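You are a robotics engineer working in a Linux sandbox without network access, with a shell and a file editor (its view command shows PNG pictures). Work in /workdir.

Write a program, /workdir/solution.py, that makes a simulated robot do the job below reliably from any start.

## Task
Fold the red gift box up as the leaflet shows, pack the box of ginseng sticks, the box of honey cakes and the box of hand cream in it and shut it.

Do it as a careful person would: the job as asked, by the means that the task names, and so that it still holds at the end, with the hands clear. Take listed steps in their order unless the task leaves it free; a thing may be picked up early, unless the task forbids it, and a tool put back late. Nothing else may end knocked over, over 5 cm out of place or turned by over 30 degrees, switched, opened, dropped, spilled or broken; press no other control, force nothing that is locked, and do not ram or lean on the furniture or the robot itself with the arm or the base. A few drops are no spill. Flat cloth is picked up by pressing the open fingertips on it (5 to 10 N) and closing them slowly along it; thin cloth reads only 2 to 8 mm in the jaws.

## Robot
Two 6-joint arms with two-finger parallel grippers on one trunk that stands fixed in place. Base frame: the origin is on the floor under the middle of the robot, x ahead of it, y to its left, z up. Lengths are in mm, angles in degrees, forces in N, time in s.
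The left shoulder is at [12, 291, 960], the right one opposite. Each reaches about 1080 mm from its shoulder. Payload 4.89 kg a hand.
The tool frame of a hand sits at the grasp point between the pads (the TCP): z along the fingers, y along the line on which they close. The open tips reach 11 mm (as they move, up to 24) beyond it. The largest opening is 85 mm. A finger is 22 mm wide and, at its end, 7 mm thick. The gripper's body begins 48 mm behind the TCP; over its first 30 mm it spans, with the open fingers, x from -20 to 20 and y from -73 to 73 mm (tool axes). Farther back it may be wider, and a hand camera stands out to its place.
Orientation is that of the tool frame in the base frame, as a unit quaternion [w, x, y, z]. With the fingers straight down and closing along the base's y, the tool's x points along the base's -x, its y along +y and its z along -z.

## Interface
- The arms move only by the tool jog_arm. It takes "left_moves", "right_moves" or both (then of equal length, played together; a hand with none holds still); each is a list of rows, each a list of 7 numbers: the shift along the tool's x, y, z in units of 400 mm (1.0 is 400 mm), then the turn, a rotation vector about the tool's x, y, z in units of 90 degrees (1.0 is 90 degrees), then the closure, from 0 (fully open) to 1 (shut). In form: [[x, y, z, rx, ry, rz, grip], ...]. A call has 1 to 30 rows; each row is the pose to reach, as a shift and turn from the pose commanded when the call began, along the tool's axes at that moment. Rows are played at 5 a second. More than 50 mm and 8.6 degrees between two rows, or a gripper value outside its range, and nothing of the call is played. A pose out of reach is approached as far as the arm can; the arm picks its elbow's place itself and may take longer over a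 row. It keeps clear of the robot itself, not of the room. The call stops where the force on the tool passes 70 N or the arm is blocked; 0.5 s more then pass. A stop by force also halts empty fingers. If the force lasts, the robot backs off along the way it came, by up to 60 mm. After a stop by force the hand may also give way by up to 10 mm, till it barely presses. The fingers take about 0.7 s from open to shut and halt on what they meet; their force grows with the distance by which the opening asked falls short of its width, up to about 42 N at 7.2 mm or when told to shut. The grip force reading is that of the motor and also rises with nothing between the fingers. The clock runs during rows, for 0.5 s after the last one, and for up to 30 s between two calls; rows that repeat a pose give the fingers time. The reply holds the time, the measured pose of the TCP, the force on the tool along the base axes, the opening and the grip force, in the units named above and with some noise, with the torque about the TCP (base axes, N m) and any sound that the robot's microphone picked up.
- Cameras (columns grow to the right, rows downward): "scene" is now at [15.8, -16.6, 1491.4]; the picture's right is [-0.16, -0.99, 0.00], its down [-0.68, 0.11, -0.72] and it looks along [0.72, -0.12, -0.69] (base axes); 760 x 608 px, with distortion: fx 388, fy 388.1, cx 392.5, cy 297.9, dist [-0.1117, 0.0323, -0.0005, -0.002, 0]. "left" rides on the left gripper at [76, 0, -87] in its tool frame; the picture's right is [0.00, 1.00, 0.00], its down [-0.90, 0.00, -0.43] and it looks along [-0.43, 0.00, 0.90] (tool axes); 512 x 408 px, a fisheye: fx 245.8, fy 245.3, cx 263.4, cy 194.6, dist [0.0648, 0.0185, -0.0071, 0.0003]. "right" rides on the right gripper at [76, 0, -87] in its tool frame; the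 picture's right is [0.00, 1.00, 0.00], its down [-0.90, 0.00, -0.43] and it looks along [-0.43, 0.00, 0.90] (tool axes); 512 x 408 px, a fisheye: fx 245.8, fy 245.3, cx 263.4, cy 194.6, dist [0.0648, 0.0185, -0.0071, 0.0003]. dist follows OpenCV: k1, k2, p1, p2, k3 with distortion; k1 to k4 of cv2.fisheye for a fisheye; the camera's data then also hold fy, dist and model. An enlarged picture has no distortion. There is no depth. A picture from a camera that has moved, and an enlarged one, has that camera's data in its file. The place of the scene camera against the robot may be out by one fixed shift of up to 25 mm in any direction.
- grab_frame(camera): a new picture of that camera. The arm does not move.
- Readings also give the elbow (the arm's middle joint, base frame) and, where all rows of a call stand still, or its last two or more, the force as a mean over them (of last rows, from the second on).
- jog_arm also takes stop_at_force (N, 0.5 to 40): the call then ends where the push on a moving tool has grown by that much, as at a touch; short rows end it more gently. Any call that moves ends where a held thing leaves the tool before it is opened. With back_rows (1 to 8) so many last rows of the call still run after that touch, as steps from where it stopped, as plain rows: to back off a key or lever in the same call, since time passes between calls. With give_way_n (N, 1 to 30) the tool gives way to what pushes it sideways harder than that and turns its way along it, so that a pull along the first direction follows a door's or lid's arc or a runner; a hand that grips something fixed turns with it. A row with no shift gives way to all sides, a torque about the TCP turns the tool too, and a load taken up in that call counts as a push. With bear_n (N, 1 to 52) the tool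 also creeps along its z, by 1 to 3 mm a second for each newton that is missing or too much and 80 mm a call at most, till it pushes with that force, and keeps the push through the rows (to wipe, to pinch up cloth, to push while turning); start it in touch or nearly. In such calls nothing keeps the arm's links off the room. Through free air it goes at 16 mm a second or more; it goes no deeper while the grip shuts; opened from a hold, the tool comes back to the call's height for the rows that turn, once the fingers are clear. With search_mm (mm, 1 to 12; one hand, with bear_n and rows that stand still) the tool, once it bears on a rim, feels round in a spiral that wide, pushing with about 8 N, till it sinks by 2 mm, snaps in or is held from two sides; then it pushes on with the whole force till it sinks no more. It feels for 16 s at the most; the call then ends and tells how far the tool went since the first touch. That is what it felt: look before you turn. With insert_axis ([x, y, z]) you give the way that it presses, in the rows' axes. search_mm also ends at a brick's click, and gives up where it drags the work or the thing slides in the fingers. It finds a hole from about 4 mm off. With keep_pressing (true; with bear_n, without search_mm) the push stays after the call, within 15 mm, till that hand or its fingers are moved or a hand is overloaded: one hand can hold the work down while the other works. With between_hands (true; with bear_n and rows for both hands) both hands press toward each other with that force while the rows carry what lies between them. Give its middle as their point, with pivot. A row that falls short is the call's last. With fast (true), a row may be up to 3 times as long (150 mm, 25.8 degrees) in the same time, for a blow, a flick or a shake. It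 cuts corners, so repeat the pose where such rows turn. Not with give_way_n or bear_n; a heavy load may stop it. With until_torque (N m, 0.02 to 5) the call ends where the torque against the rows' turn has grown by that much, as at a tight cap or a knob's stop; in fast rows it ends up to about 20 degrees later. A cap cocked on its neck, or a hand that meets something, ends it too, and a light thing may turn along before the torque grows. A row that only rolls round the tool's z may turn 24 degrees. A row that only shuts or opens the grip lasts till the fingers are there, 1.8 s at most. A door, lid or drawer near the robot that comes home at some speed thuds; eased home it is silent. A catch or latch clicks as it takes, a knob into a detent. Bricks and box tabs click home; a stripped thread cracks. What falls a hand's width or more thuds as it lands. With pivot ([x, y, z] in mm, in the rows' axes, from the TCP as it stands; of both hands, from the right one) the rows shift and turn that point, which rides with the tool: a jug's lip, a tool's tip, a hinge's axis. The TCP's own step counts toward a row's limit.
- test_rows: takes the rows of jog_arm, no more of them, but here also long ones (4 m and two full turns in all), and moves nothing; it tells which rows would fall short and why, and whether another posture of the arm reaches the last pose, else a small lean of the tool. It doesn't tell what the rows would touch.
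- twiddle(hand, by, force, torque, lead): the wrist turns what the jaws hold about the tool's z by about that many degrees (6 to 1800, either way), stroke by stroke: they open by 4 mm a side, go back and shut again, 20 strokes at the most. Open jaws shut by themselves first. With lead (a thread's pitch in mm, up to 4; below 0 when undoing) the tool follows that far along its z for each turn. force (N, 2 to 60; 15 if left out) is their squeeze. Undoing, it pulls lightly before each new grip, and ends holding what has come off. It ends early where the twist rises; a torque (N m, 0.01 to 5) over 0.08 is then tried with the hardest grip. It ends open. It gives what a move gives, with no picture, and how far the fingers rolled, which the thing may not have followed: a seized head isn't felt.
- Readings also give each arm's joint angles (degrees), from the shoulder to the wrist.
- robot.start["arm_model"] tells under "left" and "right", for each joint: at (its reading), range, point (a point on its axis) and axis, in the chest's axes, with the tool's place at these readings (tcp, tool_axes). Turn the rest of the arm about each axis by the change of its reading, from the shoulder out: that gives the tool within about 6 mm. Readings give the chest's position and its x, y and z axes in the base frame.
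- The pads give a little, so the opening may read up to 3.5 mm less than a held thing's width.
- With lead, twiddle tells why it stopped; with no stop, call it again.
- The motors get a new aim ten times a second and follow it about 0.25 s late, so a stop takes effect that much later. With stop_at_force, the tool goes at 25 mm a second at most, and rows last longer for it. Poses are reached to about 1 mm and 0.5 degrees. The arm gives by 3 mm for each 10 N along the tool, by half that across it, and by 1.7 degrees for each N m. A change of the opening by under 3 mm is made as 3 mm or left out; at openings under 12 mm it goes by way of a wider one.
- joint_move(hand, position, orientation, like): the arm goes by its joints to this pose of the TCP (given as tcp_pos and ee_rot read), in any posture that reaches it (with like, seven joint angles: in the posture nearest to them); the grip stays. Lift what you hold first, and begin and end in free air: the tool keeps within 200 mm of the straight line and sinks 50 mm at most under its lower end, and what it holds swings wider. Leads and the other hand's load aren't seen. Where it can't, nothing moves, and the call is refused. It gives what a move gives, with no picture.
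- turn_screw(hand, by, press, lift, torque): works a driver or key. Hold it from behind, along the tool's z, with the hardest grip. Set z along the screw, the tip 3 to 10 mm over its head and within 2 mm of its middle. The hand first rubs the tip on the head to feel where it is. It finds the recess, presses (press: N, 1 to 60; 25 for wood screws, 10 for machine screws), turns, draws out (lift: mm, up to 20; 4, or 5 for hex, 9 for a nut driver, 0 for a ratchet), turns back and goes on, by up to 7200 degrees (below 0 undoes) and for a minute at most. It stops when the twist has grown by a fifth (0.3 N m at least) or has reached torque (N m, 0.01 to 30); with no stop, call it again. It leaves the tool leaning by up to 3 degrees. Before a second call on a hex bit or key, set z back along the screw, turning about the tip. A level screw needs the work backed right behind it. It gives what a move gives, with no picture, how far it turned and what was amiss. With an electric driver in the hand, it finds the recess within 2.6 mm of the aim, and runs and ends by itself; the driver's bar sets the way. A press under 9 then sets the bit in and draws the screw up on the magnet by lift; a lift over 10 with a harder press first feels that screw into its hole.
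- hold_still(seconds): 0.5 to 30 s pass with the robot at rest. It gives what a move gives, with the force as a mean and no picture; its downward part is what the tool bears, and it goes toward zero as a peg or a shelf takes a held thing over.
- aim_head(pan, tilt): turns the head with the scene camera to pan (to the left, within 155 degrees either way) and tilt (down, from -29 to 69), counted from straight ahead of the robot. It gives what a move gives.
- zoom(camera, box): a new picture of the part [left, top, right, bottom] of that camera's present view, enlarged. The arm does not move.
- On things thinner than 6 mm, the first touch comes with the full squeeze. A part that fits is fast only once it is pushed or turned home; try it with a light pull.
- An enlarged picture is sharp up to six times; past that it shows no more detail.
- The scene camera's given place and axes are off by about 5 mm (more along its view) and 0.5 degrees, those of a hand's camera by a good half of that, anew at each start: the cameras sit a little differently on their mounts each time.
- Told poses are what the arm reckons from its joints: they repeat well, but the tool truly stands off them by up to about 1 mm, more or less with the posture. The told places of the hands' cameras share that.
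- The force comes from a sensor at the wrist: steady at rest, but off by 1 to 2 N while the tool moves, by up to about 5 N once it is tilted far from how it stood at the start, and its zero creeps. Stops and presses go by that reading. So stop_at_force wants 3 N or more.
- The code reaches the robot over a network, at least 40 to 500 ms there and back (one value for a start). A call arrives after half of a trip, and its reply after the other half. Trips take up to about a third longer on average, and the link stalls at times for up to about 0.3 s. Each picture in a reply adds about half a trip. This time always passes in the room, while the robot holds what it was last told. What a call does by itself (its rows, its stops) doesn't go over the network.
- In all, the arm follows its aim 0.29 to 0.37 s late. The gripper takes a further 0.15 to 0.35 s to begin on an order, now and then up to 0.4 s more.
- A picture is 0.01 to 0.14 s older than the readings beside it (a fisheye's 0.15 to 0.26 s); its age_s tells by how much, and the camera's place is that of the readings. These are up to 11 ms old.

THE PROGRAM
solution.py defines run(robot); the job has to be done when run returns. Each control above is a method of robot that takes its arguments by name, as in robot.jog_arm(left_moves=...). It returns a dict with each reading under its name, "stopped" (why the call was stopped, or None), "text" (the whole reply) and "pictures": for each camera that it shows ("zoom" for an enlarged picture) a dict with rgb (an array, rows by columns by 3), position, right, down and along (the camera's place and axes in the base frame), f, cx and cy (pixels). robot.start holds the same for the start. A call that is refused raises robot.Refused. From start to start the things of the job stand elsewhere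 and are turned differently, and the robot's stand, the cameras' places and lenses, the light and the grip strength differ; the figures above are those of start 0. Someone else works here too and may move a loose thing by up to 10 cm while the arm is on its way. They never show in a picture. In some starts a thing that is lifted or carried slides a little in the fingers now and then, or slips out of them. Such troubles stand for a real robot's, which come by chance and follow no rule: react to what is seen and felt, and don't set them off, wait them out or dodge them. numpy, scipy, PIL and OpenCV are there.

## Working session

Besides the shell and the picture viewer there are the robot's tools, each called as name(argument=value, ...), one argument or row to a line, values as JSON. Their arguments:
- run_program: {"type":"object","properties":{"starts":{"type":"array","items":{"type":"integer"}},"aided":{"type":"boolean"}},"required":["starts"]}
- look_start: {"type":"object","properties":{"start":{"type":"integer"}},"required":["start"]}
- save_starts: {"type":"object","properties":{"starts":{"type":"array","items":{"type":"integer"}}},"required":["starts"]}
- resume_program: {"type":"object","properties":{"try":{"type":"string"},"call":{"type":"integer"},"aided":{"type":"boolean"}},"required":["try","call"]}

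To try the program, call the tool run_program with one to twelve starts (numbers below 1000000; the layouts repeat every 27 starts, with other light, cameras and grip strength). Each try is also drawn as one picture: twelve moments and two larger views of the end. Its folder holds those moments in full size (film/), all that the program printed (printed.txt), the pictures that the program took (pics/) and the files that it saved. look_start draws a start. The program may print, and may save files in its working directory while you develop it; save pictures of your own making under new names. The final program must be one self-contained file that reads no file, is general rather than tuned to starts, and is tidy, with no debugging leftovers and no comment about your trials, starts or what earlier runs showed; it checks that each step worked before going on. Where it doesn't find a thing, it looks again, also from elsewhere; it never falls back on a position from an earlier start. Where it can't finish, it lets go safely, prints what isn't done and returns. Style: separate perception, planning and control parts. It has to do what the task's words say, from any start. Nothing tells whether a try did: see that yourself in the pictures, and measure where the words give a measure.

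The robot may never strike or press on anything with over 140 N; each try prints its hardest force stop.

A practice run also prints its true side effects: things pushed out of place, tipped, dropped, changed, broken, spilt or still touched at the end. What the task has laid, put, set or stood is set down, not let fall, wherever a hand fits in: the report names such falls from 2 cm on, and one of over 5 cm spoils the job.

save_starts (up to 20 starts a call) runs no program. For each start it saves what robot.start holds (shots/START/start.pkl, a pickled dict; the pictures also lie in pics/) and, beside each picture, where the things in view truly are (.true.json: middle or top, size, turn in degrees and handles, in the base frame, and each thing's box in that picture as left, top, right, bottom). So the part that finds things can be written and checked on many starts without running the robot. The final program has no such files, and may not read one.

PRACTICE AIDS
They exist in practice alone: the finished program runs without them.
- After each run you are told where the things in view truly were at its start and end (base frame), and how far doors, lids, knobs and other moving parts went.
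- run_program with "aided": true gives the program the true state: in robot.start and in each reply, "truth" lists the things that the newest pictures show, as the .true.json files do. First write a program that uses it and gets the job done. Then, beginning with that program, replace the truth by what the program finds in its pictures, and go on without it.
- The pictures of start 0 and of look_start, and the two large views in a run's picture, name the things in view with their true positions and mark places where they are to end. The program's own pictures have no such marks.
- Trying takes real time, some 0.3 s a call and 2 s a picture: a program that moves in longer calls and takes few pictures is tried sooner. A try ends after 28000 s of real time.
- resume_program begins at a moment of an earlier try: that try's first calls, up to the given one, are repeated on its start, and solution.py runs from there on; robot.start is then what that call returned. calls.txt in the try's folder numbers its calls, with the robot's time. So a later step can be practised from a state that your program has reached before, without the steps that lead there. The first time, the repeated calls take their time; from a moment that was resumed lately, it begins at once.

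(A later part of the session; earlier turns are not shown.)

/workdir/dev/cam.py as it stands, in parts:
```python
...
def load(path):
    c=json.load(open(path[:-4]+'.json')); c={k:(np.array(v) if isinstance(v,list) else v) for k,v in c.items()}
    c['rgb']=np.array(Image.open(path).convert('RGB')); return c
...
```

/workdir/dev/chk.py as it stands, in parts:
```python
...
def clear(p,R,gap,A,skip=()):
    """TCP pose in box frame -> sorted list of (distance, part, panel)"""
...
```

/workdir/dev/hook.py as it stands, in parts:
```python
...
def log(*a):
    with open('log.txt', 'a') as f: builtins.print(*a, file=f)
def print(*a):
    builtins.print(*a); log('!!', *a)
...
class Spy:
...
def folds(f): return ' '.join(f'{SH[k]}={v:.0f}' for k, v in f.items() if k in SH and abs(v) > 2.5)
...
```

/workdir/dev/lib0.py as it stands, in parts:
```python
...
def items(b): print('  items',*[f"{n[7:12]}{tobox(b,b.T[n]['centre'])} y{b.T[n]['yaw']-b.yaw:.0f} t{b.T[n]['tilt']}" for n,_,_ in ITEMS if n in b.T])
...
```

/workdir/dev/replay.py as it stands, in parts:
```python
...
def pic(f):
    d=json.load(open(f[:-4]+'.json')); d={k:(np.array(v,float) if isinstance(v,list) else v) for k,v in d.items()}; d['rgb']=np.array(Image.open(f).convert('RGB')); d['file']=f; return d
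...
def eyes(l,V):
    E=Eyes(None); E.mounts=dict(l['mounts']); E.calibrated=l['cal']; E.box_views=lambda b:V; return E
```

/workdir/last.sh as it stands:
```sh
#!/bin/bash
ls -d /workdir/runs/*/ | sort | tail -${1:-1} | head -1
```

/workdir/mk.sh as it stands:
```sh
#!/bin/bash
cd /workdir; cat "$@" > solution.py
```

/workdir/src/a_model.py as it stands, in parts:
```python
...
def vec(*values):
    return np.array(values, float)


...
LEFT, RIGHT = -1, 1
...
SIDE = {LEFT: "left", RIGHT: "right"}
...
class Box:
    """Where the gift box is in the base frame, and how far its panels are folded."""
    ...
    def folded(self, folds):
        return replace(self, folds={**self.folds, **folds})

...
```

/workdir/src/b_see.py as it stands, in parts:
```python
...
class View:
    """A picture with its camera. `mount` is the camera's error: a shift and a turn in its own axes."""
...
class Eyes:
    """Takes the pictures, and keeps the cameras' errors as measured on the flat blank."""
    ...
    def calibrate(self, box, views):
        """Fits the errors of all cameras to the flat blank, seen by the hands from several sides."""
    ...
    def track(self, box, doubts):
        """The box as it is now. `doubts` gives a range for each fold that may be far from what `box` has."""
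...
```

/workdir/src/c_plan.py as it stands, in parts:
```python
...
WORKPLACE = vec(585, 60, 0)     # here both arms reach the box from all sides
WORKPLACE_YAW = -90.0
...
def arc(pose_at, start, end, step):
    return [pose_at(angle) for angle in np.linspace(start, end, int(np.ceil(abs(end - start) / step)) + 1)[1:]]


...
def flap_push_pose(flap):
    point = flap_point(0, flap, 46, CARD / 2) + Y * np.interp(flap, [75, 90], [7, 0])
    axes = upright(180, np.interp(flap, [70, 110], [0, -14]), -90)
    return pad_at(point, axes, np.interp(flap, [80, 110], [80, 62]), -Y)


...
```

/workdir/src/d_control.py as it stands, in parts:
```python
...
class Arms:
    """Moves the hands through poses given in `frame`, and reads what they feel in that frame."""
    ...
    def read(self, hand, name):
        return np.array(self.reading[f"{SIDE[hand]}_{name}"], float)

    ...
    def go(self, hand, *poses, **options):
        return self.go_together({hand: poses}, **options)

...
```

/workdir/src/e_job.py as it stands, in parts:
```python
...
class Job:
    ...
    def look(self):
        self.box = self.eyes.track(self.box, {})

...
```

View /workdir/runs/042_start202/film.png

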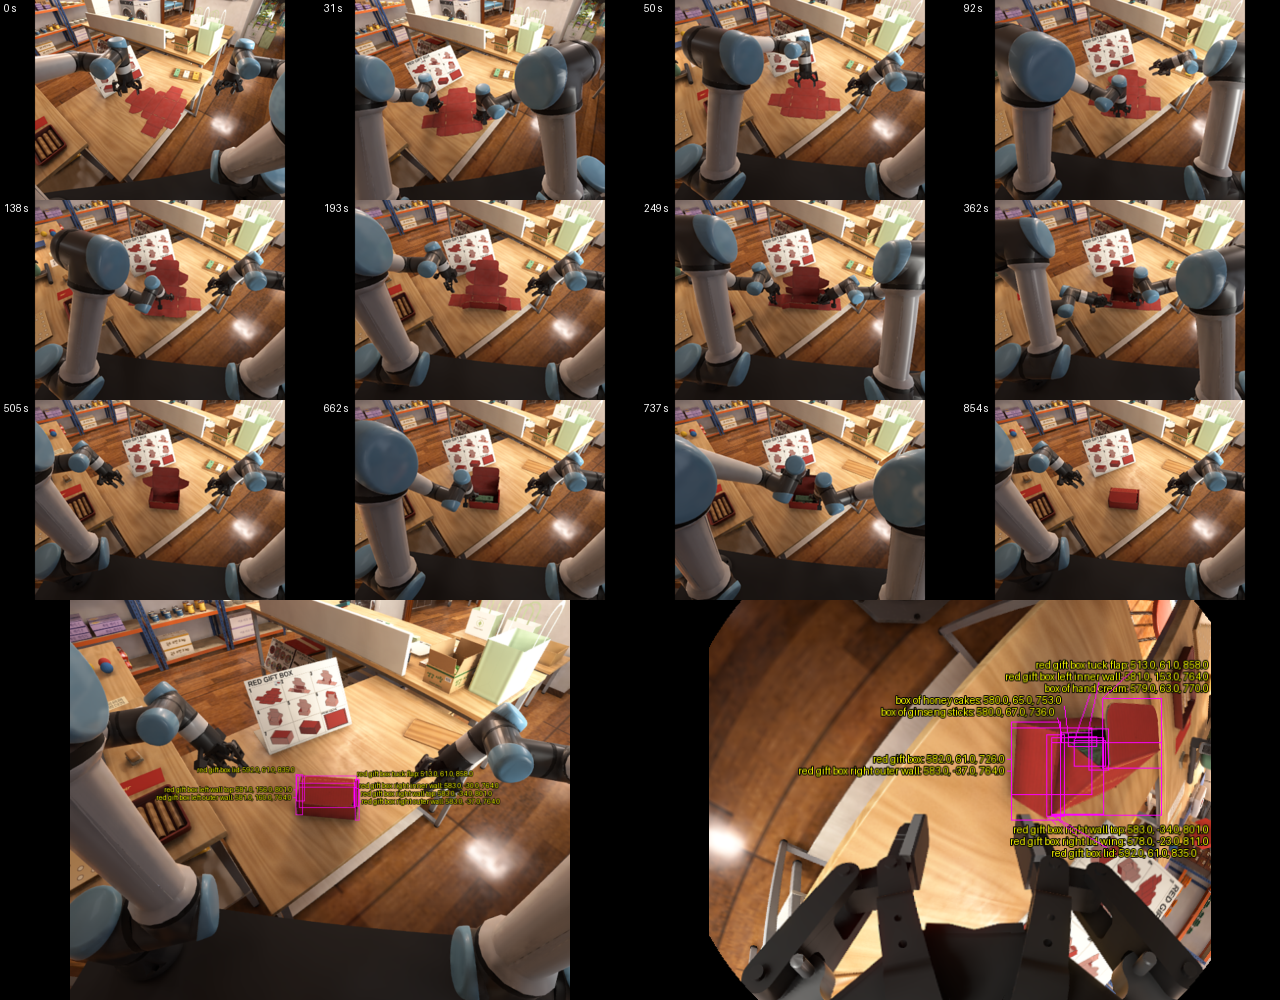

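```bash
cd /workdir; ls runs/042_start202; tail -75 runs/042_start202/calls.txt | cut -c1-200; echo; sed -n '/STEP 19/,$p' runs/039_start0/log.txt | cut -c1-220; sed -n '/STEP 20/,$p' runs/039_start11/log.txt | cut -c1-220
```

```text
calls.txt
film
film.png
pics
printed.txt
solution.py
351 671.1 s jog_arm
352 672.9 s jog_arm
353 675.6 s jog_arm
354 677.0 s jog_arm
355 677.1 s grab_frame
356 677.5 s grab_frame
357 677.8 s zoom
358 681.3 s jog_arm
359 683.5 s jog_arm
360 684.7 s jog_arm
361 684.9 s grab_frame
362 685.2 s grab_frame
363 685.6 s zoom
364 690.4 s jog_arm
365 697.9 s jog_arm
366 701.4 s jog_arm
367 708.1 s hold_still
368 714.5 s jog_arm
369 714.7 s grab_frame
370 715.0 s grab_frame
371 715.3 s zoom
372 722.5 s jog_arm
373 724.1 s jog_arm
374 729.8 s jog_arm
375 734.4 s hold_still
376 737.3 s jog_arm
377 738.9 s jog_arm
378 744.4 s jog_arm
379 744.6 s grab_frame
380 744.9 s grab_frame
381 745.2 s zoom
382 748.6 s jog_arm
383 751.3 s jog_arm
384 753.1 s jog_arm
385 757.0 s jog_arm
386 759.6 s jog_arm
387 759.8 s grab_frame
388 760.1 s grab_frame
389 760.4 s zoom
390 765.0 s jog_arm
391 771.8 s jog_arm
392 774.2 s jog_arm
393 777.6 s jog_arm
394 784.3 s hold_still
395 786.4 s jog_arm
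396 790.6 s jog_arm
397 790.8 s grab_frame
398 791.1 s grab_frame
399 791.3 s zoom
400 802.1 s jog_arm
401 803.2 s jog_arm
402 806.4 s jog_arm
403 809.5 s jog_arm
404 809.8 s grab_frame
405 810.0 s grab_frame
406 810.3 s zoom
407 815.7 s jog_arm
408 818.9 s jog_arm
409 820.0 s jog_arm
410 823.2 s jog_arm
411 826.3 s jog_arm
412 826.5 s grab_frame
413 826.8 s grab_frame
414 827.0 s zoom
415 831.7 s jog_arm
416 835.5 s jog_arm
417 836.5 s jog_arm
418 840.4 s jog_arm
419 843.6 s jog_arm
420 843.8 s grab_frame
421 844.1 s grab_frame
422 844.4 s zoom
423 849.1 s jog_arm
424 853.0 s jog_arm
425 854.0 s jog_arm

== STEP 19 after call 377 t=780.8 real=1737: crease the flap
#378 crease_flap:4 l[-24.6  58.2 225.9] F[-0.4  0.   0.2] g36 r[ 94.5 -26.8  58.6] F[-0.1 -3.   5.4] g10 | lw=96 
#379 crease_flap:5 l[-24.6  57.9 225.9] F[-0.8 -0.4  0.4] g6 r[ 94.5 -26.8  58.6] F[-0.6 -1.5  3.9] g10 |  
#380 crease_flap:6 l[-25.6  23.6 196.7] F[ 0.3 -2.   3.3] g7 r[ 94.5 -26.6  58.6] F[-1.  -1.   4.8] g10 | L=7 T=70 
#381 crease_flap:7 l[-25.7  23.9 196.1] F[-0.6 -1.3  2.7] g7 r[ 94.5 -26.7  58.5] F[-1.1 -0.4  4.3] g10 |  
#382 crease_flap:8 l[-25.3  35.1 217.1] F[-0.3 -0.4  0. ] g6 r[ 93.8 -26.8  58.4] F[-2.8 -2.5  5.2] g10 | L=2 T=34 
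#383 crease_flap:9 l[-25.4  35.4 217. ] F[-0.3 -0.4  0.6] g36 r[ 94.1 -27.1  58.4] F[-1.7 -1.9  4.3] g10 |  
#384 watch:1 r[ 94.2 -27.1  58.4] F[-1.  -2.3  3.6] g10 |  
  LOOK#387 1.2s [587.1  56.7 724.9] -88.5 moved[-0.3 -0.6] sup[(148, 0), (75, 0), (95, 0)] T=35 ERR[ 0.3  1.1 -0.1] y0.5 ro-4
== STEP 20 after call 387 t=810.8 real=1835: shut the lid
#388 let_go:4 r[ 94.5 -27.5  56.5] F[-1.4 -1.3  0. ] g34 |  
#389 let_go:5 r[234.9 -76.8 149.7] F[-1.4 -1.3  0.2] g34 |  
#390 watch:1 |  
#391 shut_lid:4 l[-230.6  -20.9  300.6] F[-0.1 -0.7  0.3] g38 |  
#392 come_over:3 l[ -1.3  80.2 261.2] F[-0.5 -0.8  0.8] g81 |  
  LOOK#395 0.4s [586.8  57.3 724.9] -89.0 moved[-0.6 -0.3] sup[(25, 1), (176, 0), (133, 4)]  ERR[-0.3  0.8 -0.1] y0.0 
#396 shut_lid:6 l[ -0.8  44.4 173. ] F[ 0.1 -1.8  7.8] g63 | L=10 T=101 
#397 shut_lid:7 l[ -0.9 -26.4 101.9] F[-0.4 -2.2  3.4] g52 | L=57 T=113 
#398 shut_lid:8 l[ -0.8 -48.3 110.8] F[-0.5  1.4  3.6] g85 | T=106 BOX[-0.8 -3.7  1.1]y-0t0 
#399 shut_lid:11 l[ -1.2 -55.9  77.4] F[-0.4 -0.9  3.2] g85 | L=88 T=91 
#400 shut_lid:12 l[ -1.2 -55.9  77.3] F[-0.1 -1.4  2.8] g85 |  
#401 shut_lid:13 l[ -1.1 -56.1  96.3] F[-0.  -0.6  0. ] g85 |  
#402 watch:1 |  
#403 shut_lid:15 |  
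  LOOK#406 2.7s [584.5  57.4 724.9] -88.8 moved[-0.2 -2.2] sup[(141, 1), (147, 3), (81, 0)] L=83 ERR[ 0.6  1.5 -0.1] y0.2 L-5 lfe-8
!! Could not shut the lid: the lid panel is folded by only 83 degrees
#407 watch:1 |  
#408 watch:1 |  
#409 come_over:3 l[ -1.  -49.3 158.4] F[-0.7 -0.7  0.5] g83 |  
  LOOK#412 0.4s [584.4  58.8 724.9] -88.8 moved[-1.4 -0.1] sup[(32, 0), (152, 2), (69, 0)]  ERR[-0.8  1.4 -0.1] y0.2 L-4 lfe-8
#413 shut_lid:11 l[ -0.6 -56.   77.2] F[-0.5 -0.9  2.9] g85 |  
#414 shut_lid:12 l[ -0.6 -56.   77. ] F[-0.4 -0.7  2.9] g85 |  
#415 shut_lid:13 l[ -0.6 -56.3  96.5] F[-0.2 -0.3  0.1] g85 |  
#416 watch:1 |  
#417 shut_lid:15 |  
  LOOK#420 2.5s [584.3  57.4 724.9] -88.8 moved[ 1.3 -0.1] sup[(149, 1), (144, 3), (80, 1)] L=83 ERR[ 0.6  1.3 -0.1] y0.2 L-6 lfe-8
!! Could not shut the lid: the lid panel is folded by only 83 degrees
#421 watch:1 |  
#422 watch:1 |  
#423 come_over:3 l[  0.2 -49.2 159.1] F[-1.  -0.1  0.6] g85 |  
  LOOK#426 0.3s [584.4  58.5 724.9] -88.8 moved[-1.1  0.1] sup[(31, 2), (155, 4), (70, 0)]  ERR[-0.5  1.4 -0.1] y0.2 L-5 lfe-8
#427 shut_lid:11 l[  0.2 -56.   77.1] F[-0.7 -0.6  2.1] g85 |  
#428 shut_lid:12 l[  0.2 -56.   77.1] F[-0.7 -0.6  2.2] g85 |  
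#429 shut_lid:13 l[  0.2 -56.2  96.3] F[-0.3 -0.6  0.2] g85 |  
#430 watch:1 |  
#431 shut_lid:15 |  
  LOOK#434 2.1s [584.3  57.4 724.9] -88.8 moved[ 1.1 -0.2] sup[(157, 1), (146, 4), (80, 0)] L=84 ERR[ 0.6  1.3 -0.1] y0.2 L-6 lfe-9
!! Could not shut the lid: the lid panel is folded by only 84 degrees
#435 watch:1 |  
#436 watch:1 |  
#437 come_over:3 l[ -0.3 -49.2 159. ] F[-0.6 -0.4  0.4] g85 |  
  LOOK#440 0.3s [584.4  58.8 724.9] -88.8 moved[-1.4  0.2] sup[(31, 1), (155, 2), (96, 1)]  ERR[-0.8  1.4 -0.1] y0.2 L-5 lfe-9
#441 shut_lid:11 l[  0.  -56.   77.3] F[-0.5 -1.1  2.4] g85 |  
#442 shut_lid:12 l[  0.  -56.   77.1] F[-0.4 -0.6  2.3] g85 |  
#443 shut_lid:13 l[ -0.1 -56.2  96.1] F[-0.6 -0.5  0.2] g85 |  
#444 watch:1 |  
#445 shut_lid:15 |  
  LOOK#448 2.9s [584.3  57.3 724.9] -88.8 moved[ 1.5 -0.1] sup[(150, 1), (151, 3), (80, 0)] L=83 ERR[ 0.7  1.3 -0.1] y0.2 L-6 lfe-9
!! Could not shut the lid: the lid panel is folded by only 83 degrees
#449 watch:1 |  
#450 watch:1 |  
!! Not done: shut the lid
== END call 450 real=2116
== STEP 20 after call 390 t=783.6 real=1759: shut the lid
#391 let_go:4 r[ 93.4 -27.4  55.1] F[ 0.2 -0.1  1.2] g34 |  
#392 let_go:5 r[235.8 -76.9 148.5] F[0.1 1.3 0.9] g34 |  
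#393 watch:1 |  
#394 shut_lid:4 l[-230.4  -19.7  300.8] F[-0.1  0.1 -0.1] g37 |  
#395 come_over:3 l[ -0.6  80.8 259.9] F[-0.5 -0.3  0.1] g80 |  
  LOOK#398 0.4s [580.2  59.1 724.9] -89.9 moved[-2.5 -0.1] sup[(22, 5), (165, 0), (73, 0)]  ERR[-1.1  1.2 -0.1] y0.1 rbe-7
#399 come_over:3 l[ -1.   80.8 260. ] F[ 0.4 -0.3 -0.3] g80 |  
  LOOK#402 0.3s [580.1  58.6 724.9] -89.9 moved[ 0.6 -0.1] sup[(20, 3), (168, 0), (74, 0)]  ERR[-0.6  1.1 -0.1] y0.1 rbe-7
#403 shut_lid:6 l[ -0.8  45.9 171.9] F[ 0.3 -1.5  6.8] g64 | L=7 T=104 
#404 shut_lid:7 l[ -1.3 -25.9 101.2] F[ 0.7 -1.8  0.9] g52 | L=57 T=113 
#405 shut_lid:8 l[ -1.  -48.2 110. ] F[-0.4  0.4  3.6] g86 | L=60 T=106 
#406 shut_lid:11 l[ -1.  -55.6  77. ] F[-0.3 -1.5  2.3] g86 | L=89 T=91 
#407 shut_lid:12 l[ -1.  -55.7  76.9] F[-0.4 -1.7  2.4] g85 |  
#408 shut_lid:13 l[ -1.1 -55.2  95.6] F[-0.2 -0.1  0.4] g85 |  
#409 watch:1 |  
#410 shut_lid:15 |  
  LOOK#413 2.6s [577.2  58.1 724.9] -90.0 moved[ 0.4 -2.9] sup[(162, 1), (151, 1), (104, 0)] L=84 ERR[ 0.9  0.2 -0.1] y0.0 lfe-5 rbe-7
!! The gift box is folded, packed and shut.
== END call 413 real=1875
```

```bash
cd /workdir; ls runs/042_start202/pics | tail -32 | tr '\n' ' '; ls runs/042_start202/film; cat sheet.py | head -40; diff <(cat bak/src039/c_plan.py) src/c_plan.py | head -120
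```

```text
430_zoom.json 430_zoom.png 436_left.json 436_left.png 437_right.json 437_right.png 438_zoom.json 438_zoom.png 447_left.json 447_left.png 448_right.json 448_right.png 449_zoom.json 449_zoom.png 454_left.json 454_left.png 455_right.json 455_right.png 456_zoom.json 456_zoom.png 463_left.json 463_left.png 464_right.json 464_right.png 465_zoom.json 465_zoom.png 471_left.json 471_left.png 472_right.json 472_right.png 473_zoom.json 473_zoom.png 00_0s.png
01_31s.png
02_50s.png
03_92s.png
04_138s.png
05_193s.png
06_249s.png
07_362s.png
08_505s.png
09_662s.png
10_737s.png
11_854s.png
#!/usr/bin/env python3
import sys,glob,os
from PIL import Image,ImageDraw
# sheet.py [run-prefix|-] cols width [numbers...]
runs=sorted(glob.glob('/workdir/runs/*/'))
r=runs[-1] if len(sys.argv)<2 or sys.argv[1]=='-' else [x for x in runs if os.path.basename(x[:-1]).startswith(sys.argv[1])][-1]
cols=int(sys.argv[2]) if len(sys.argv)>2 else 2; w=int(sys.argv[3]) if len(sys.argv)>3 else 600
fs=[f for f in sorted(glob.glob(r+'pics/*.png')) if not os.path.basename(f).startswith('000')]
if len(sys.argv)>4:
    a=sys.argv[4:]
    if a[0][0]=='-': fs=fs[int(a[0]):]
    elif a[0] in('zoom','left','right','scene'): fs=[f for f in fs if a[0] in os.path.basename(f)]; fs=fs[int(a[1]):(int(a[2]) if len(a)>2 else None)] if len(a)>1 else fs
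    else: fs=[f for f in fs if int(os.path.basename(f).split('_')[0]) in map(int,a)]
h=int(w*.8); M=Image.new('RGB',(cols*w,((len(fs)-1)//cols+1)*h))
for i,f in enumerate(fs):
    im=Image.open(f).convert('RGB').resize((w,h),Image.LANCZOS); ImageDraw.Draw(im).text((4,2),os.path.basename(f)[:-4],fill=(0,255,0),font_size=16); M.paste(im,(i%cols*w,i//cols*h))
M.save('/workdir/tmp/s.jpg',quality=88); print(r,len(fs))
97a98,102
> def low_watch_pose(hand):
>     """The camera looks along the top of the box."""
>     return Pose(vec(hand * 200, 0, 60), upright(-90, 55, outward_of(hand)), 50.0)
> 
> 
363a369,373
> def over_far_corner(hand):
>     """Points that a shut lid leaves free."""
>     return np.array([lid_point(90, radius, 7.5) - hand * 82 * X for radius in range(94, 112, 2)])
> 
> 
371a382,383
> OVER_BOX = Pose(vec(-30, -25, 170), upright(0, 15, 180), FULL_GAP)
> BESIDE_TRAY = Spot(vec(330, 180, GOOD_HEIGHT), 50.0)
431c443
< def carry_way(grasp, release):
---
> def carry_way(grasp):
434c446
<         return Pose(vec(x, y, z), turn(X, roll) @ upright(heading, grasp.pitch, heading + 180), release.gap)
---
>         return Pose(vec(x, y, z), turn(X, roll) @ upright(heading, grasp.pitch, heading + 180), grasp.pose(1).gap)
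436,437c448
<     return [pose(290, 140, 45, 40), pose(245, 30, 60, 35), pose(190, -10, 115, 10, 5),
<             pose(release.tip[0] + 30, -10, 115, 0, 5), release.moved(0, -7, 80)]
---
>     return [pose(290, 140, 45, 40), pose(245, 30, 60, 35), pose(190, -10, 115, 10, 5), pose(-15, -10, 115, 0, 5)]
```

```bash
cd /workdir; ./sheet.py 042_start202 3 512 428 429 430 436 437 438 447 448 449; diff <(sed -n '/# --- The lid/,$p' bak/src039/e_job.py) <(sed -n '/# --- The lid/,$p' src/e_job.py); ls runs/039_start0/pics | tail -70 | grep png | tr '\n' ' '
```

```text
/workdir/runs/042_start202/ 9
43d42
<         arms.wait(3)
45c44,49
<         self.confirm("lid", 89, 84)
---
>         self.confirm("lid", 89, 75)
>         arms.go_together({hand: [low_watch_pose(hand)] for hand in SIDE})
>         shut = any(self.eyes.sees_past(hand, self.box.to_base(over_far_corner(hand))) for hand in SIDE)
>         arms.go_together({hand: [self.at_home(watch_pose(hand))] for hand in SIDE})
>         if not shut:
>             raise Mishap("it stands ajar")
411_right.png 412_zoom.png 416_left.png 417_right.png 418_zoom.png 425_left.png 426_right.png 427_zoom.png 435_left.png 436_right.png 437_zoom.png 444_left.png 445_right.png 446_zoom.png 455_left.png 456_right.png 457_zoom.png 462_left.png 463_right.png 464_zoom.png 470_left.png 471_right.png 472_zoom.png 476_left.png 477_right.png 478_zoom.png 485_left.png 486_right.png 487_zoom.png 491_left.png 492_right.png 493_zoom.png 499_left.png 500_right.png 501_zoom.png 
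```

View /workdir/tmp/s.jpg

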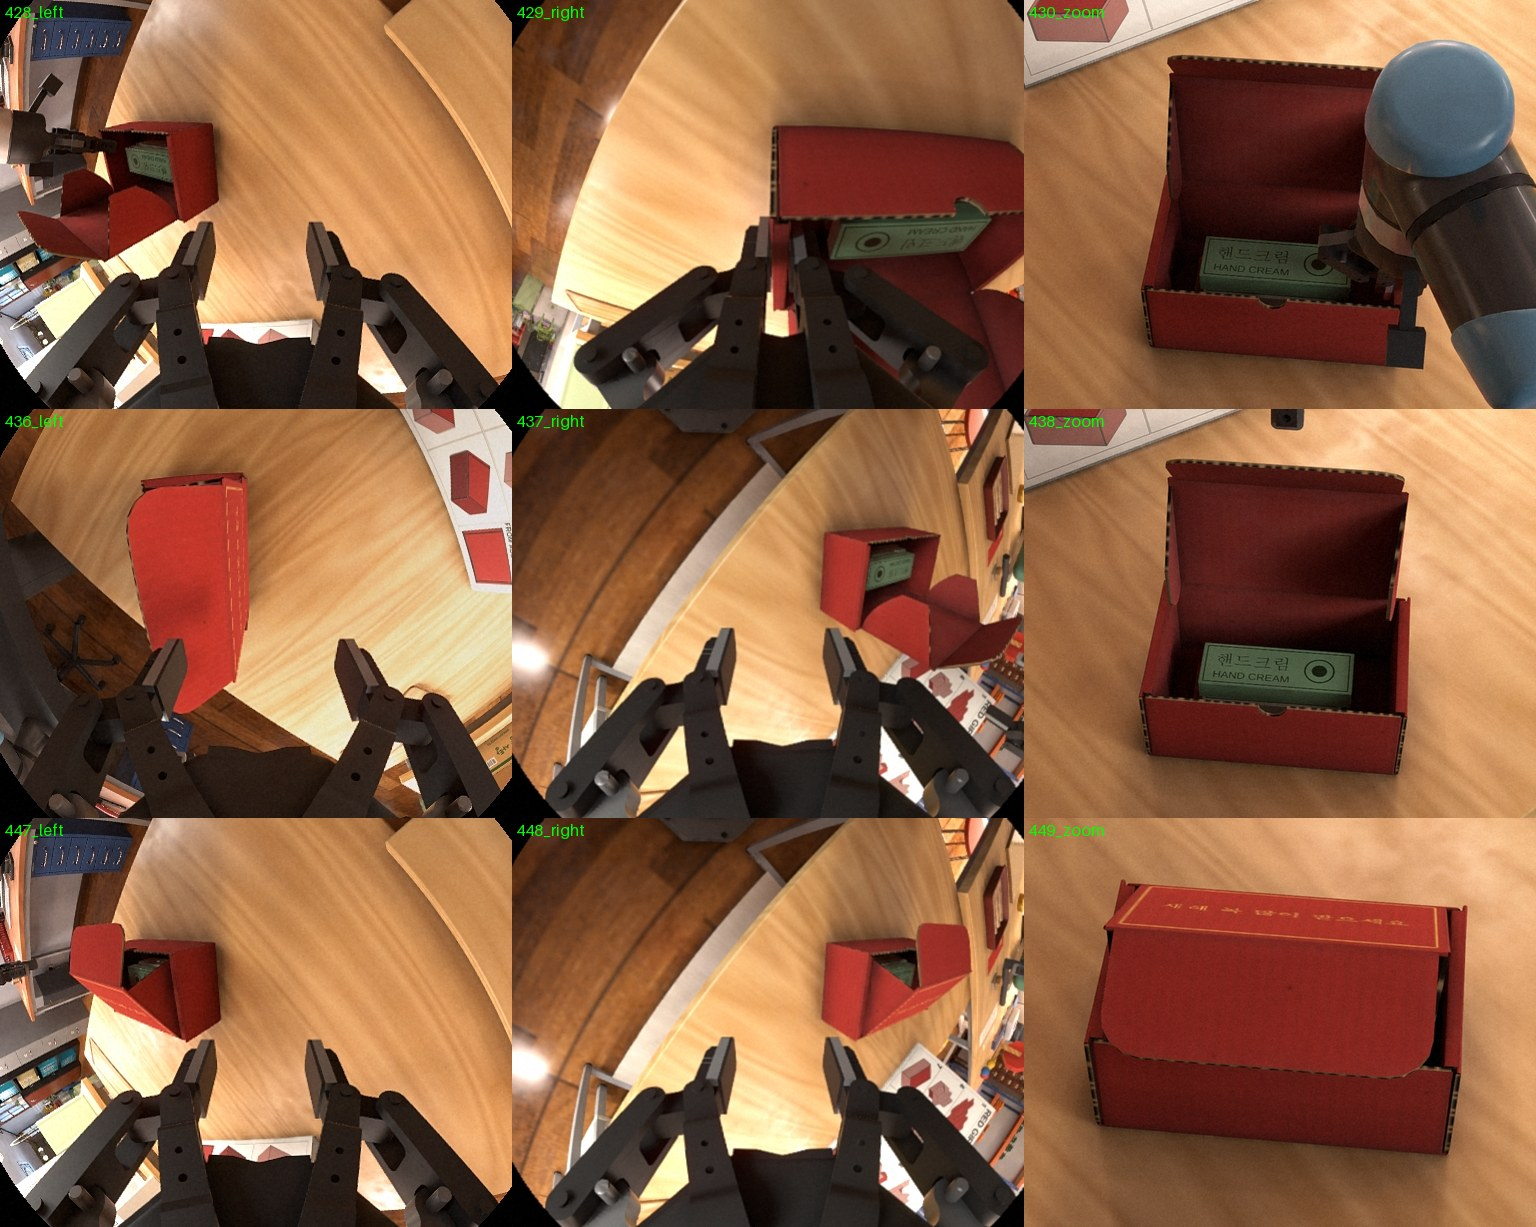

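```bash
cd /workdir; cat dev/replay.py; ls runs/042_start202/pics | grep png | head -40 | tr '\n' ' '; head -50 runs/042_start202/calls.txt | tr '\n' ';'; cat runs/042_start202/pics/438_zoom.json
```

```text
"""helpers: replay the looks of a run offline"""
import sys,glob,json,pickle,hashlib,os,numpy as np,cv2
from PIL import Image
np.set_printoptions(precision=1,suppress=True,linewidth=200)
exec(''.join(open(f'/workdir/src/{f}.py').read() for f in('a_model','b_see','c_plan')))
def index(run):
    c=run+'/md5.pkl'
    if os.path.exists(c): return pickle.load(open(c,'rb'))
    d={hashlib.md5(np.ascontiguousarray(np.array(Image.open(f).convert('RGB'))).tobytes()).hexdigest():f for f in glob.glob(run+'/pics/*.png')}
    pickle.dump(d,open(c,'wb')); return d
def pic(f):
    d=json.load(open(f[:-4]+'.json')); d={k:(np.array(v,float) if isinstance(v,list) else v) for k,v in d.items()}; d['rgb']=np.array(Image.open(f).convert('RGB')); d['file']=f; return d
def looks(run):
    run=sorted(glob.glob('/workdir/runs/'+run))[-1]; I=index(run); L=pickle.load(open(run+'/looks.pkl','rb'))
    for l in L: l['files']=[I.get(m) for c,m in l['pics']]; l['run']=os.path.basename(run)
    return L
def views(l): return [View(c,pic(f),l['mounts'][c]) for (c,m),f in zip(l['pics'],l['files'])]
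def overlay(V,box,out='/workdir/tmp/o.jpg',w=640):
    ims=[]
    for v in V:
        im=np.ascontiguousarray(v.picture['rgb'][...,::-1]); k=w/im.shape[1]; im=cv2.resize(im,(w,int(w*.8)),interpolation=cv2.INTER_CUBIC)
        e=Edges(v,box); ok=np.isfinite(e.shifts(1.5+e.pixel/2)); bad=e.contradicted()
        for p,a,b in zip(v.project(e.point),ok,bad): cv2.circle(im,(int((p[0]+.5)*k),int((p[1]+.5)*k)),2 if b else 1,(255,0,0) if b else (0,255,0) if a else (0,255,255),-1)
        ims.append(im)
    if len(ims)==3: ims.append(0*ims[0])
    cv2.imwrite(out,np.vstack([np.hstack(ims[i:i+2]) for i in range(0,len(ims),2)]) if len(ims)>1 else ims[0],[1,88])
def eyes(l,V):
    E=Eyes(None); E.mounts=dict(l['mounts']); E.calibrated=l['cal']; E.box_views=lambda b:V; return E
000_left.png 000_right.png 000_scene.png 001_scene.png 003_left.png 005_right.png 007_left.png 008_right.png 026_scene.png 028_left.png 029_right.png 030_left.png 032_right.png 034_left.png 036_right.png 037_zoom.png 039_left.png 041_right.png 042_zoom.png 049_left.png 050_right.png 051_zoom.png 062_left.png 063_right.png 064_zoom.png 098_left.png 099_right.png 100_zoom.png 110_left.png 111_right.png 112_zoom.png 122_left.png 123_right.png 124_zoom.png 135_left.png 136_right.png 137_zoom.png 146_left.png 147_right.png 148_zoom.png 1 0.2 s grab_frame;2 4.9 s jog_arm;3 5.2 s grab_frame;4 5.5 s grab_frame;5 8.2 s jog_arm;6 8.4 s grab_frame;7 8.7 s grab_frame;8 10.1 s jog_arm;9 11.3 s jog_arm;10 12.4 s jog_arm;11 13.4 s jog_arm;12 15.0 s jog_arm;13 18.3 s jog_arm;14 21.5 s jog_arm;15 24.8 s jog_arm;16 28.0 s jog_arm;17 30.8 s jog_arm;18 31.9 s jog_arm;19 33.1 s jog_arm;20 34.5 s aim_head;21 34.7 s grab_frame;22 39.1 s jog_arm;23 39.4 s grab_frame;24 39.6 s grab_frame;25 40.2 s grab_frame;26 40.5 s grab_frame;27 45.0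 s jog_arm;28 45.3 s grab_frame;29 45.5 s grab_frame;30 46.2 s zoom;31 50.2 s jog_arm;32 50.4 s grab_frame;33 50.7 s grab_frame;34 51.0 s zoom;35 53.9 s jog_arm;36 55.7 s jog_arm;37 56.9 s jog_arm;38 58.2 s jog_arm;39 59.2 s jog_arm;40 59.4 s grab_frame;41 59.6 s grab_frame;42 59.9 s zoom;43 64.5 s jog_arm;44 66.0 s jog_arm;45 67.2 s jog_arm;46 69.0 s jog_arm;47 70.1 s jog_arm;48 74.1 s jog_arm;49 80.5 s jog_arm;50 80.7 s grab_frame;{"position": [8.3, 11.0, 1479.7], "right": [0.1162, -0.9932, 0.0], "down": [-0.7645, -0.0894, -0.6383], "along": [0.634, 0.0742, -0.7698], "f": 1706.7, "cx": 372.8, "cy": 385.9, "age_s": 0.115}
```

```bash
cd /workdir; cat > tmp/mkstate.py <<'EOF'
exec(open('/workdir/dev/replay.py').read())
R='/workdir/runs/042_start202/pics/'
E=Eyes(None)
def V(n): 
    f=glob.glob(R+f'{n:03d}_*.png')[0]; c=os.path.basename(f)[4:-4]; c='scene' if c=='zoom' else c
    return View(c,pic(f),E.mounts[c])
E.box_views=lambda b:[V(28),V(29)]
box=E.track(Box(vec(585,60,724.9),-90),{}); print(box.origin,box.yaw)
flat=Box(box.origin*(1,1,0)+724.9*Z,box.yaw)
E.close_up=lambda p:V(37)
box=E.calibrate(flat,[V(30),V(32),V(34),V(36)]); print(box.origin,box.yaw,E.mounts)
f={'front':90,'back':91,'flap':36}
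for s in SIDE.values(): f.update({f'{s} front ear':89,f'{s} back ear':89,f'{s} outer':90,f'{s} strip':90,f'{s} inner':90,f'{s} wing':96})
E.box_views=lambda b:[V(428),V(429),V(430)]
box=E.track(box.folded(f),{'flap':(0,46)}); print(box.origin,box.yaw,{k:round(v) for k,v in box.folds.items()})
b1=box
E.box_views=lambda b:[V(436),V(437),V(438)]
box=E.track(box,{}); print(box.origin,box.yaw,{k:round(v) for k,v in box.folds.items()})
pickle.dump(dict(mounts=E.mounts,box=(b1.origin,b1.yaw,b1.folds),scene=pic(R+'026_scene.png')),open('/workdir/tmp/state202.pkl','wb'))
E.box_views=lambda b:[V(447),V(448),V(449)]
box=E.track(box.folded({'lid':54,'flap':52}),{}); print(box.origin,box.yaw,{k:round(v) for k,v in box.folds.items()})
EOF
python3 tmp/mkstate.py
```

```text
[578.6  59.4 722. ] -89.39197279433566
[581.5  59.8 724.9] -89.5504503640732 {'scene': array([10.1, 14.5,  0.1, -0.2, -0.4, -0.2]), 'left': array([ 2.9,  1.9, -4.1, -0. ,  0. , -0.2]), 'right': array([-2.9,  1.4, -7.7,  0.1, -0. , -0.2])}
[580.   57.  724.9] -89.02732189952646 {'floor': 0, 'front': 88, 'back': 91, 'lid': 0, 'flap': 36, 'left front ear': 89, 'left back ear': 89, 'left wing': 96, 'left outer': 90, 'left strip': 90, 'left inner': 90, 'right front ear': 89, 'right back ear': 89, 'right wing': 95, 'right outer': 88, 'right strip': 90, 'right inner': 90}
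[580.   57.9 724.9] -89.16864599976329 {'floor': 0, 'front': 88, 'back': 91, 'lid': 0, 'flap': 36, 'left front ear': 89, 'left back ear': 89, 'left wing': 95, 'left outer': 88, 'left strip': 90, 'left inner': 90, 'right front ear': 89, 'right back ear': 89, 'right wing': 95, 'right outer': 90, 'right strip': 90, 'right inner': 90}
[582.6  60.8 724.9] -89.53331626603212 {'floor': 0, 'front': 89, 'back': 92, 'lid': 53, 'flap': 52, 'left front ear': 89, 'left back ear': 89, 'left wing': 95, 'left outer': 90, 'left strip': 90, 'left inner': 90, 'right front ear': 89, 'right back ear': 89, 'right wing': 95, 'right outer': 90, 'right strip': 90, 'right inner': 90}
```

```bash
cd /workdir; cat > dev/lid.py <<'EOF'

def run(robot):
    global SPY
    SPY = Spy(robot)
    S = pickle.load(open('/workdir/tmp/state202.pkl', 'rb')); M = pickle.load(open('/workdir/runs/041_start120/state0.pkl', 'rb'))
    SPY.start = dict(robot.start, arm_model=M['model']); SPY.start['chest position'] = M['chest']
    job = Job(SPY); job.home = Box(WORKPLACE + 724.9 * Z, WORKPLACE_YAW); job.box = Box(*S['box'])
    job.eyes.mounts, job.eyes.calibrated, job.eyes.scene = S['mounts'], True, S['scene']
    try: experiment(job, job.arms)
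    except Exception: log(traceback.format_exc()); raise
EOF
cat > dev/x.py <<'EOF'
def experiment(job, arms):
    job.look()
    arms.go(LEFT, flap_push_pose(35), *arc(flap_push_pose, 35, 110, 4.7))
    arms.go(LEFT, *arc(straddle_pose, 0, 50, 2.5))
    arms.go(LEFT, *arc(straddle_pose, 50, 61, 2.5))
    for p in arc(lid_push_pose, 61, 65, 0.5):
        Arms.box_seen.clear(); arms.go(LEFT, p); log('     ', SPY.T['lid']['now'], SPY.T['tuck flap']['now'])
    arms.go(LEFT, *arc(lid_push_pose, 65, 92, 2.2))
EOF
./mk.sh src/*.py dev/hook.py dev/lid.py dev/x.py
```

```text
(no output)
```

resume_program(
  try="042_start202",
  call=386,
  aided=true,
)

```text
start 202: the program ran to its end; ended at 789 s after 15 calls; force stops 0; side effects: gift box lid is still touched; picture: runs/043_start202/film.png
truly, at the start (base frame, mm): red gift box middle [645.0, -133.0, 726.0], turned -34.0 degrees; box of ginseng sticks middle [979.0, -481.0, 737.0], turned -26.0 degrees; red gift box inside top [647.0, -130.0, 728.0], turned -34.0 degrees; box of honey cakes middle [1019.0, -398.0, 737.0], turned -26.0 degrees; box of hand cream middle [1059.0, -315.0, 737.0], turned -26.0 degrees; red gift box left back ear middle [598.0, 14.0, 726.0], turned to 0.0 degrees (shut 90.0, open 0.0); red gift box left lid wing middle [657.0, 90.0, 726.0], turned to 0.0 degrees (shut 90.0, open 0.0); red gift box left wall top middle [499.0, -33.0, 726.0], turned to 0.0 degrees (shut 90.0, open 0.0); red gift box left inner wall middle [465.0, -10.0, 726.0], turned to 0.0 degrees (shut 90.0, open 0.0); red gift box left outer wall middle [532.0, -56.0, 726.0], turned to -0.0 degrees (shut 90.0, open 0.0); red gift box back wall middle [699.0, -53.0, 726.0], turned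 to -0.0 degrees (shut 90.0, open 0.0); red gift box lid middle [753.0, 25.0, 726.0], turned to -0.0 degrees (shut 90.0, open 0.0); red gift box left front ear middle [491.0, -143.0, 726.0], turned to -0.0 degrees (shut 90.0, open 0.0); red gift box tuck flap middle [804.0, 100.0, 726.0], turned to -0.0 degrees (shut 90.0, open 0.0); red gift box front wall middle [590.0, -212.0, 726.0], turned to -0.0 degrees (shut 90.0, open 0.0); red gift box right front ear middle [691.0, -280.0, 726.0], turned to -0.0 degrees (shut 90.0, open 0.0)
truly, at the end (base frame, mm): red gift box middle [592.0, 58.0, 726.0], turned -89.0 degrees; box of ginseng sticks middle [590.0, 64.0, 736.0], turned -88.0 degrees; box of honey cakes middle [589.0, 62.0, 753.0], turned -89.0 degrees; box of hand cream middle [588.0, 59.0, 770.0], turned -89.0 degrees; red gift box tuck flap middle [511.0, 57.0, 782.0], turned to 48.1 degrees (shut 90.0, open 0.0); red gift box front wall middle [533.0, 57.0, 764.0], turned to 90.5 degrees (shut 90.0, open 0.0); red gift box lid middle [592.0, 58.0, 804.0], turned to 86.5 degrees (shut 90.0, open 0.0); red gift box left front ear middle [558.0, 153.0, 762.0], turned to 89.5 degrees (shut 90.0, open 0.0); red gift box left lid wing middle [590.0, 143.0, 776.0], turned to 95.0 degrees (shut 90.0, open 0.0); red gift box right lid wing middle [593.0, -26.0, 776.0], turned to 96.0 degrees (shut 90.0, open 0.0); red gift box right front ear middle [562.0, -38.0, 762.0], turned to 89.5 degrees (shut 90.0, open 0.0); red gift box left wall top middle [590.0, 153.0, 801.0], turned to 92.7 degrees (shut 90.0, open 0.0); red gift box right wall top middle [594.0, -37.0, 801.0], turned to 92.7 degrees (shut 90.0, open 0.0); red gift box left inner wall middle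 [590.0, 149.0, 764.0], turned to 86.8 degrees (shut 90.0, open 0.0); red gift box right inner wall middle [594.0, -33.0, 764.0], turned to 86.8 degrees (shut 90.0, open 0.0); red gift box left outer wall middle [590.0, 156.0, 764.0], turned to 89.7 degrees (shut 90.0, open 0.0)
truly, parts that move: red gift box left back ear turns from 90 (shut) to 0 (open) degrees: 0 at the start, -37.1 to 147.8 on the way, 89.5 at the end; red gift box left lid wing turns from 90 (shut) to 0 (open) degrees: 0 at the start, 0 to 163.4 on the way, 95 at the end; red gift box left wall top turns from 90 (shut) to 0 (open) degrees: 0 at the start, -0.8 to 96.8 on the way, 92.7 at the end; red gift box left inner wall turns from 90 (shut) to 0 (open) degrees: 0 at the start, 0 to 107.9 on the way, 86.8 at the end; red gift box left outer wall turns from 90 (shut) to 0 (open) degrees: -0 at the start, -0 to 90.3 on the way, 89.7 at the end; red gift box back wall turns from 90 (shut) to 0 (open) degrees: -0 at the start, -0.8 to 150.4 on the way, 91 at the end; red gift box lid turns from 90 (shut) to 0 (open) degrees: -0 at the start, -1.5 to 86.5 on the way, 86.5 at the end; red gift box left front ear turns from 90 (shut) to 0 (open) degrees: -0 at the start, -35.8 to 147 on the way, 89.5 at the end
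```

```bash
cd /workdir; cat $(./last.sh)/log.txt | cut -c1-260
```

```text
  LOOK#3 0.4s [580.   57.8 724.9] -89.2 moved[-0.8 -0. ] sup[(29, 0), (174, 2), (97, 6)]  ERR[ 0.3  1.  -0.1] y-0.2 
#4 experiment:2 l[ -0.3  46.  172.3] F[-1.3 -1.6  7.5] g64 | B=91 L=10 T=101 lbe=90 lw=95 ls=93 li=87 rbe=90 rw=96 rs=93 ri=87 BOX[-0.3 -1.   1.1]y0t0 ginse[-6.3 -1.9 11.1]y1t0 honey[-4.3 -3.  28.1]y0t0 hand [-2.3 -4.  45.1]y0t0 
#5 experiment:3 l[ -0.1 -19.4 116.1] F[-0.  -1.5  3. ] g52 | F=90 L=53 T=95 lfe=90 rfe=90 BOX[-0.1 12.   1.1]y0t0 ginse[-6.1 10.1 11.1]y1t0 honey[-4.1 10.  28.1]y0t0 hand [-1.1  9.  45.1]y0t0 
#6 experiment:4 l[ -0.4 -25.6 100.8] F[ 2.  -2.1  2.1] g52 | L=63 
#7 experiment:6 l[ -0.2 -28.5 100.7] F[ 0.9 -2.1  3.1] g57 | F=90 L=63 T=86 lfe=90 lw=95 ls=93 li=87 rfe=90 rw=96 rs=93 ri=87 BOX[-0.  14.   1.1]y0t0 ginse[-6.1 12.1 11.1]y1t0 honey[-4.1 11.  28.1]y0t0 hand [-2.1 10.  45.1]y0t0 
      63.0 86.1
#8 experiment:6 l[  0.1 -31.2 100.7] F[ 0.7 -2.2  2.1] g60 | F=90 L=64 T=79 lfe=90 lw=95 ls=93 li=87 rfe=90 rw=96 rs=93 ri=87 BOX[-0.  14.   1.1]y0t0 ginse[-6.1 12.1 11.1]y1t0 honey[-4.1 11.  28.1]y0t0 hand [-2.1 10.  45.1]y0t0 
      63.5 79.2
#9 experiment:6 l[ -0.1 -34.2 101. ] F[0.8 0.4 1.7] g65 | F=90 L=64 T=71 lfe=90 lw=95 ls=93 li=87 rfe=90 rw=96 rs=93 ri=87 BOX[-0.  14.   1.1]y0t0 ginse[-6.1 12.1 11.1]y1t0 honey[-4.1 11.  28.1]y0t0 hand [-2.1 10.  45.1]y0t0 
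      64.1 71.4
#10 experiment:6 l[ -0.4 -37.2 102.6] F[ 1.2 -0.2  2.2] g69 | F=90 L=64 T=64 lfe=90 lw=95 ls=93 li=87 rfe=90 rw=96 rs=93 ri=87 BOX[-0.  14.   1.1]y0t0 ginse[-6.1 12.1 11.1]y1t0 honey[-4.1 11.  28.1]y0t0 hand [-2.1 10.  45.1]y0t0 
      64.2 64.5
#11 experiment:6 l[ -0.5 -40.1 103.9] F[-0.7  0.7  1.8] g74 | F=90 L=65 T=58 lfe=90 lw=95 ls=93 li=87 rfe=90 rw=96 rs=93 ri=87 BOX[-0.  14.   1.1]y0t0 ginse[-6.1 11.1 11.1]y1t0 honey[-4.1 11.  28.1]y0t0 hand [-2.1 10.  45.1]y0t0 
      64.6 58.4
#12 experiment:6 l[ -0.4 -43.  105. ] F[0.2 0.4 2.2] g77 | F=90 L=65 T=58 lfe=90 lw=95 ls=93 li=87 rfe=90 rw=96 rs=93 ri=87 BOX[-0.  13.   1.1]y0t0 ginse[-6.1 11.1 11.1]y1t0 honey[-4.1 10.  28.1]y0t0 hand [-1.1  9.  45.1]y0t0 
      65.2 58.3
#13 experiment:6 l[ -0.1 -45.8 106.7] F[0.  1.1 1.8] g81 | F=90 L=66 T=58 lfe=90 lw=95 ls=93 li=87 rfe=90 rw=96 rs=93 ri=87 BOX[-0.  13.   1.1]y0t0 ginse[-6.1 10.1 11.1]y1t0 honey[-4.1 10.  28.1]y0t0 hand [-1.1  9.  45.1]y0t0 
      65.7 58.1
#14 experiment:6 l[  0.1 -47.7 109.3] F[-1.1  0.6  2.4] g85 | F=90 L=66 T=58 lfe=90 lw=95 ls=93 li=87 rfe=90 rw=96 rs=93 ri=87 BOX[-0.1 12.   1.1]y0t0 ginse[-6.1 10.1 11.1]y1t0 honey[-4.1  9.  28.1]y0t0 hand [-1.1  9.  45.1]y0t0 
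      65.6 58.0
#15 experiment:7 l[ -0.1 -54.3  79.6] F[-1.9  0.8  9.6] g86 | L=86 T=48 
```

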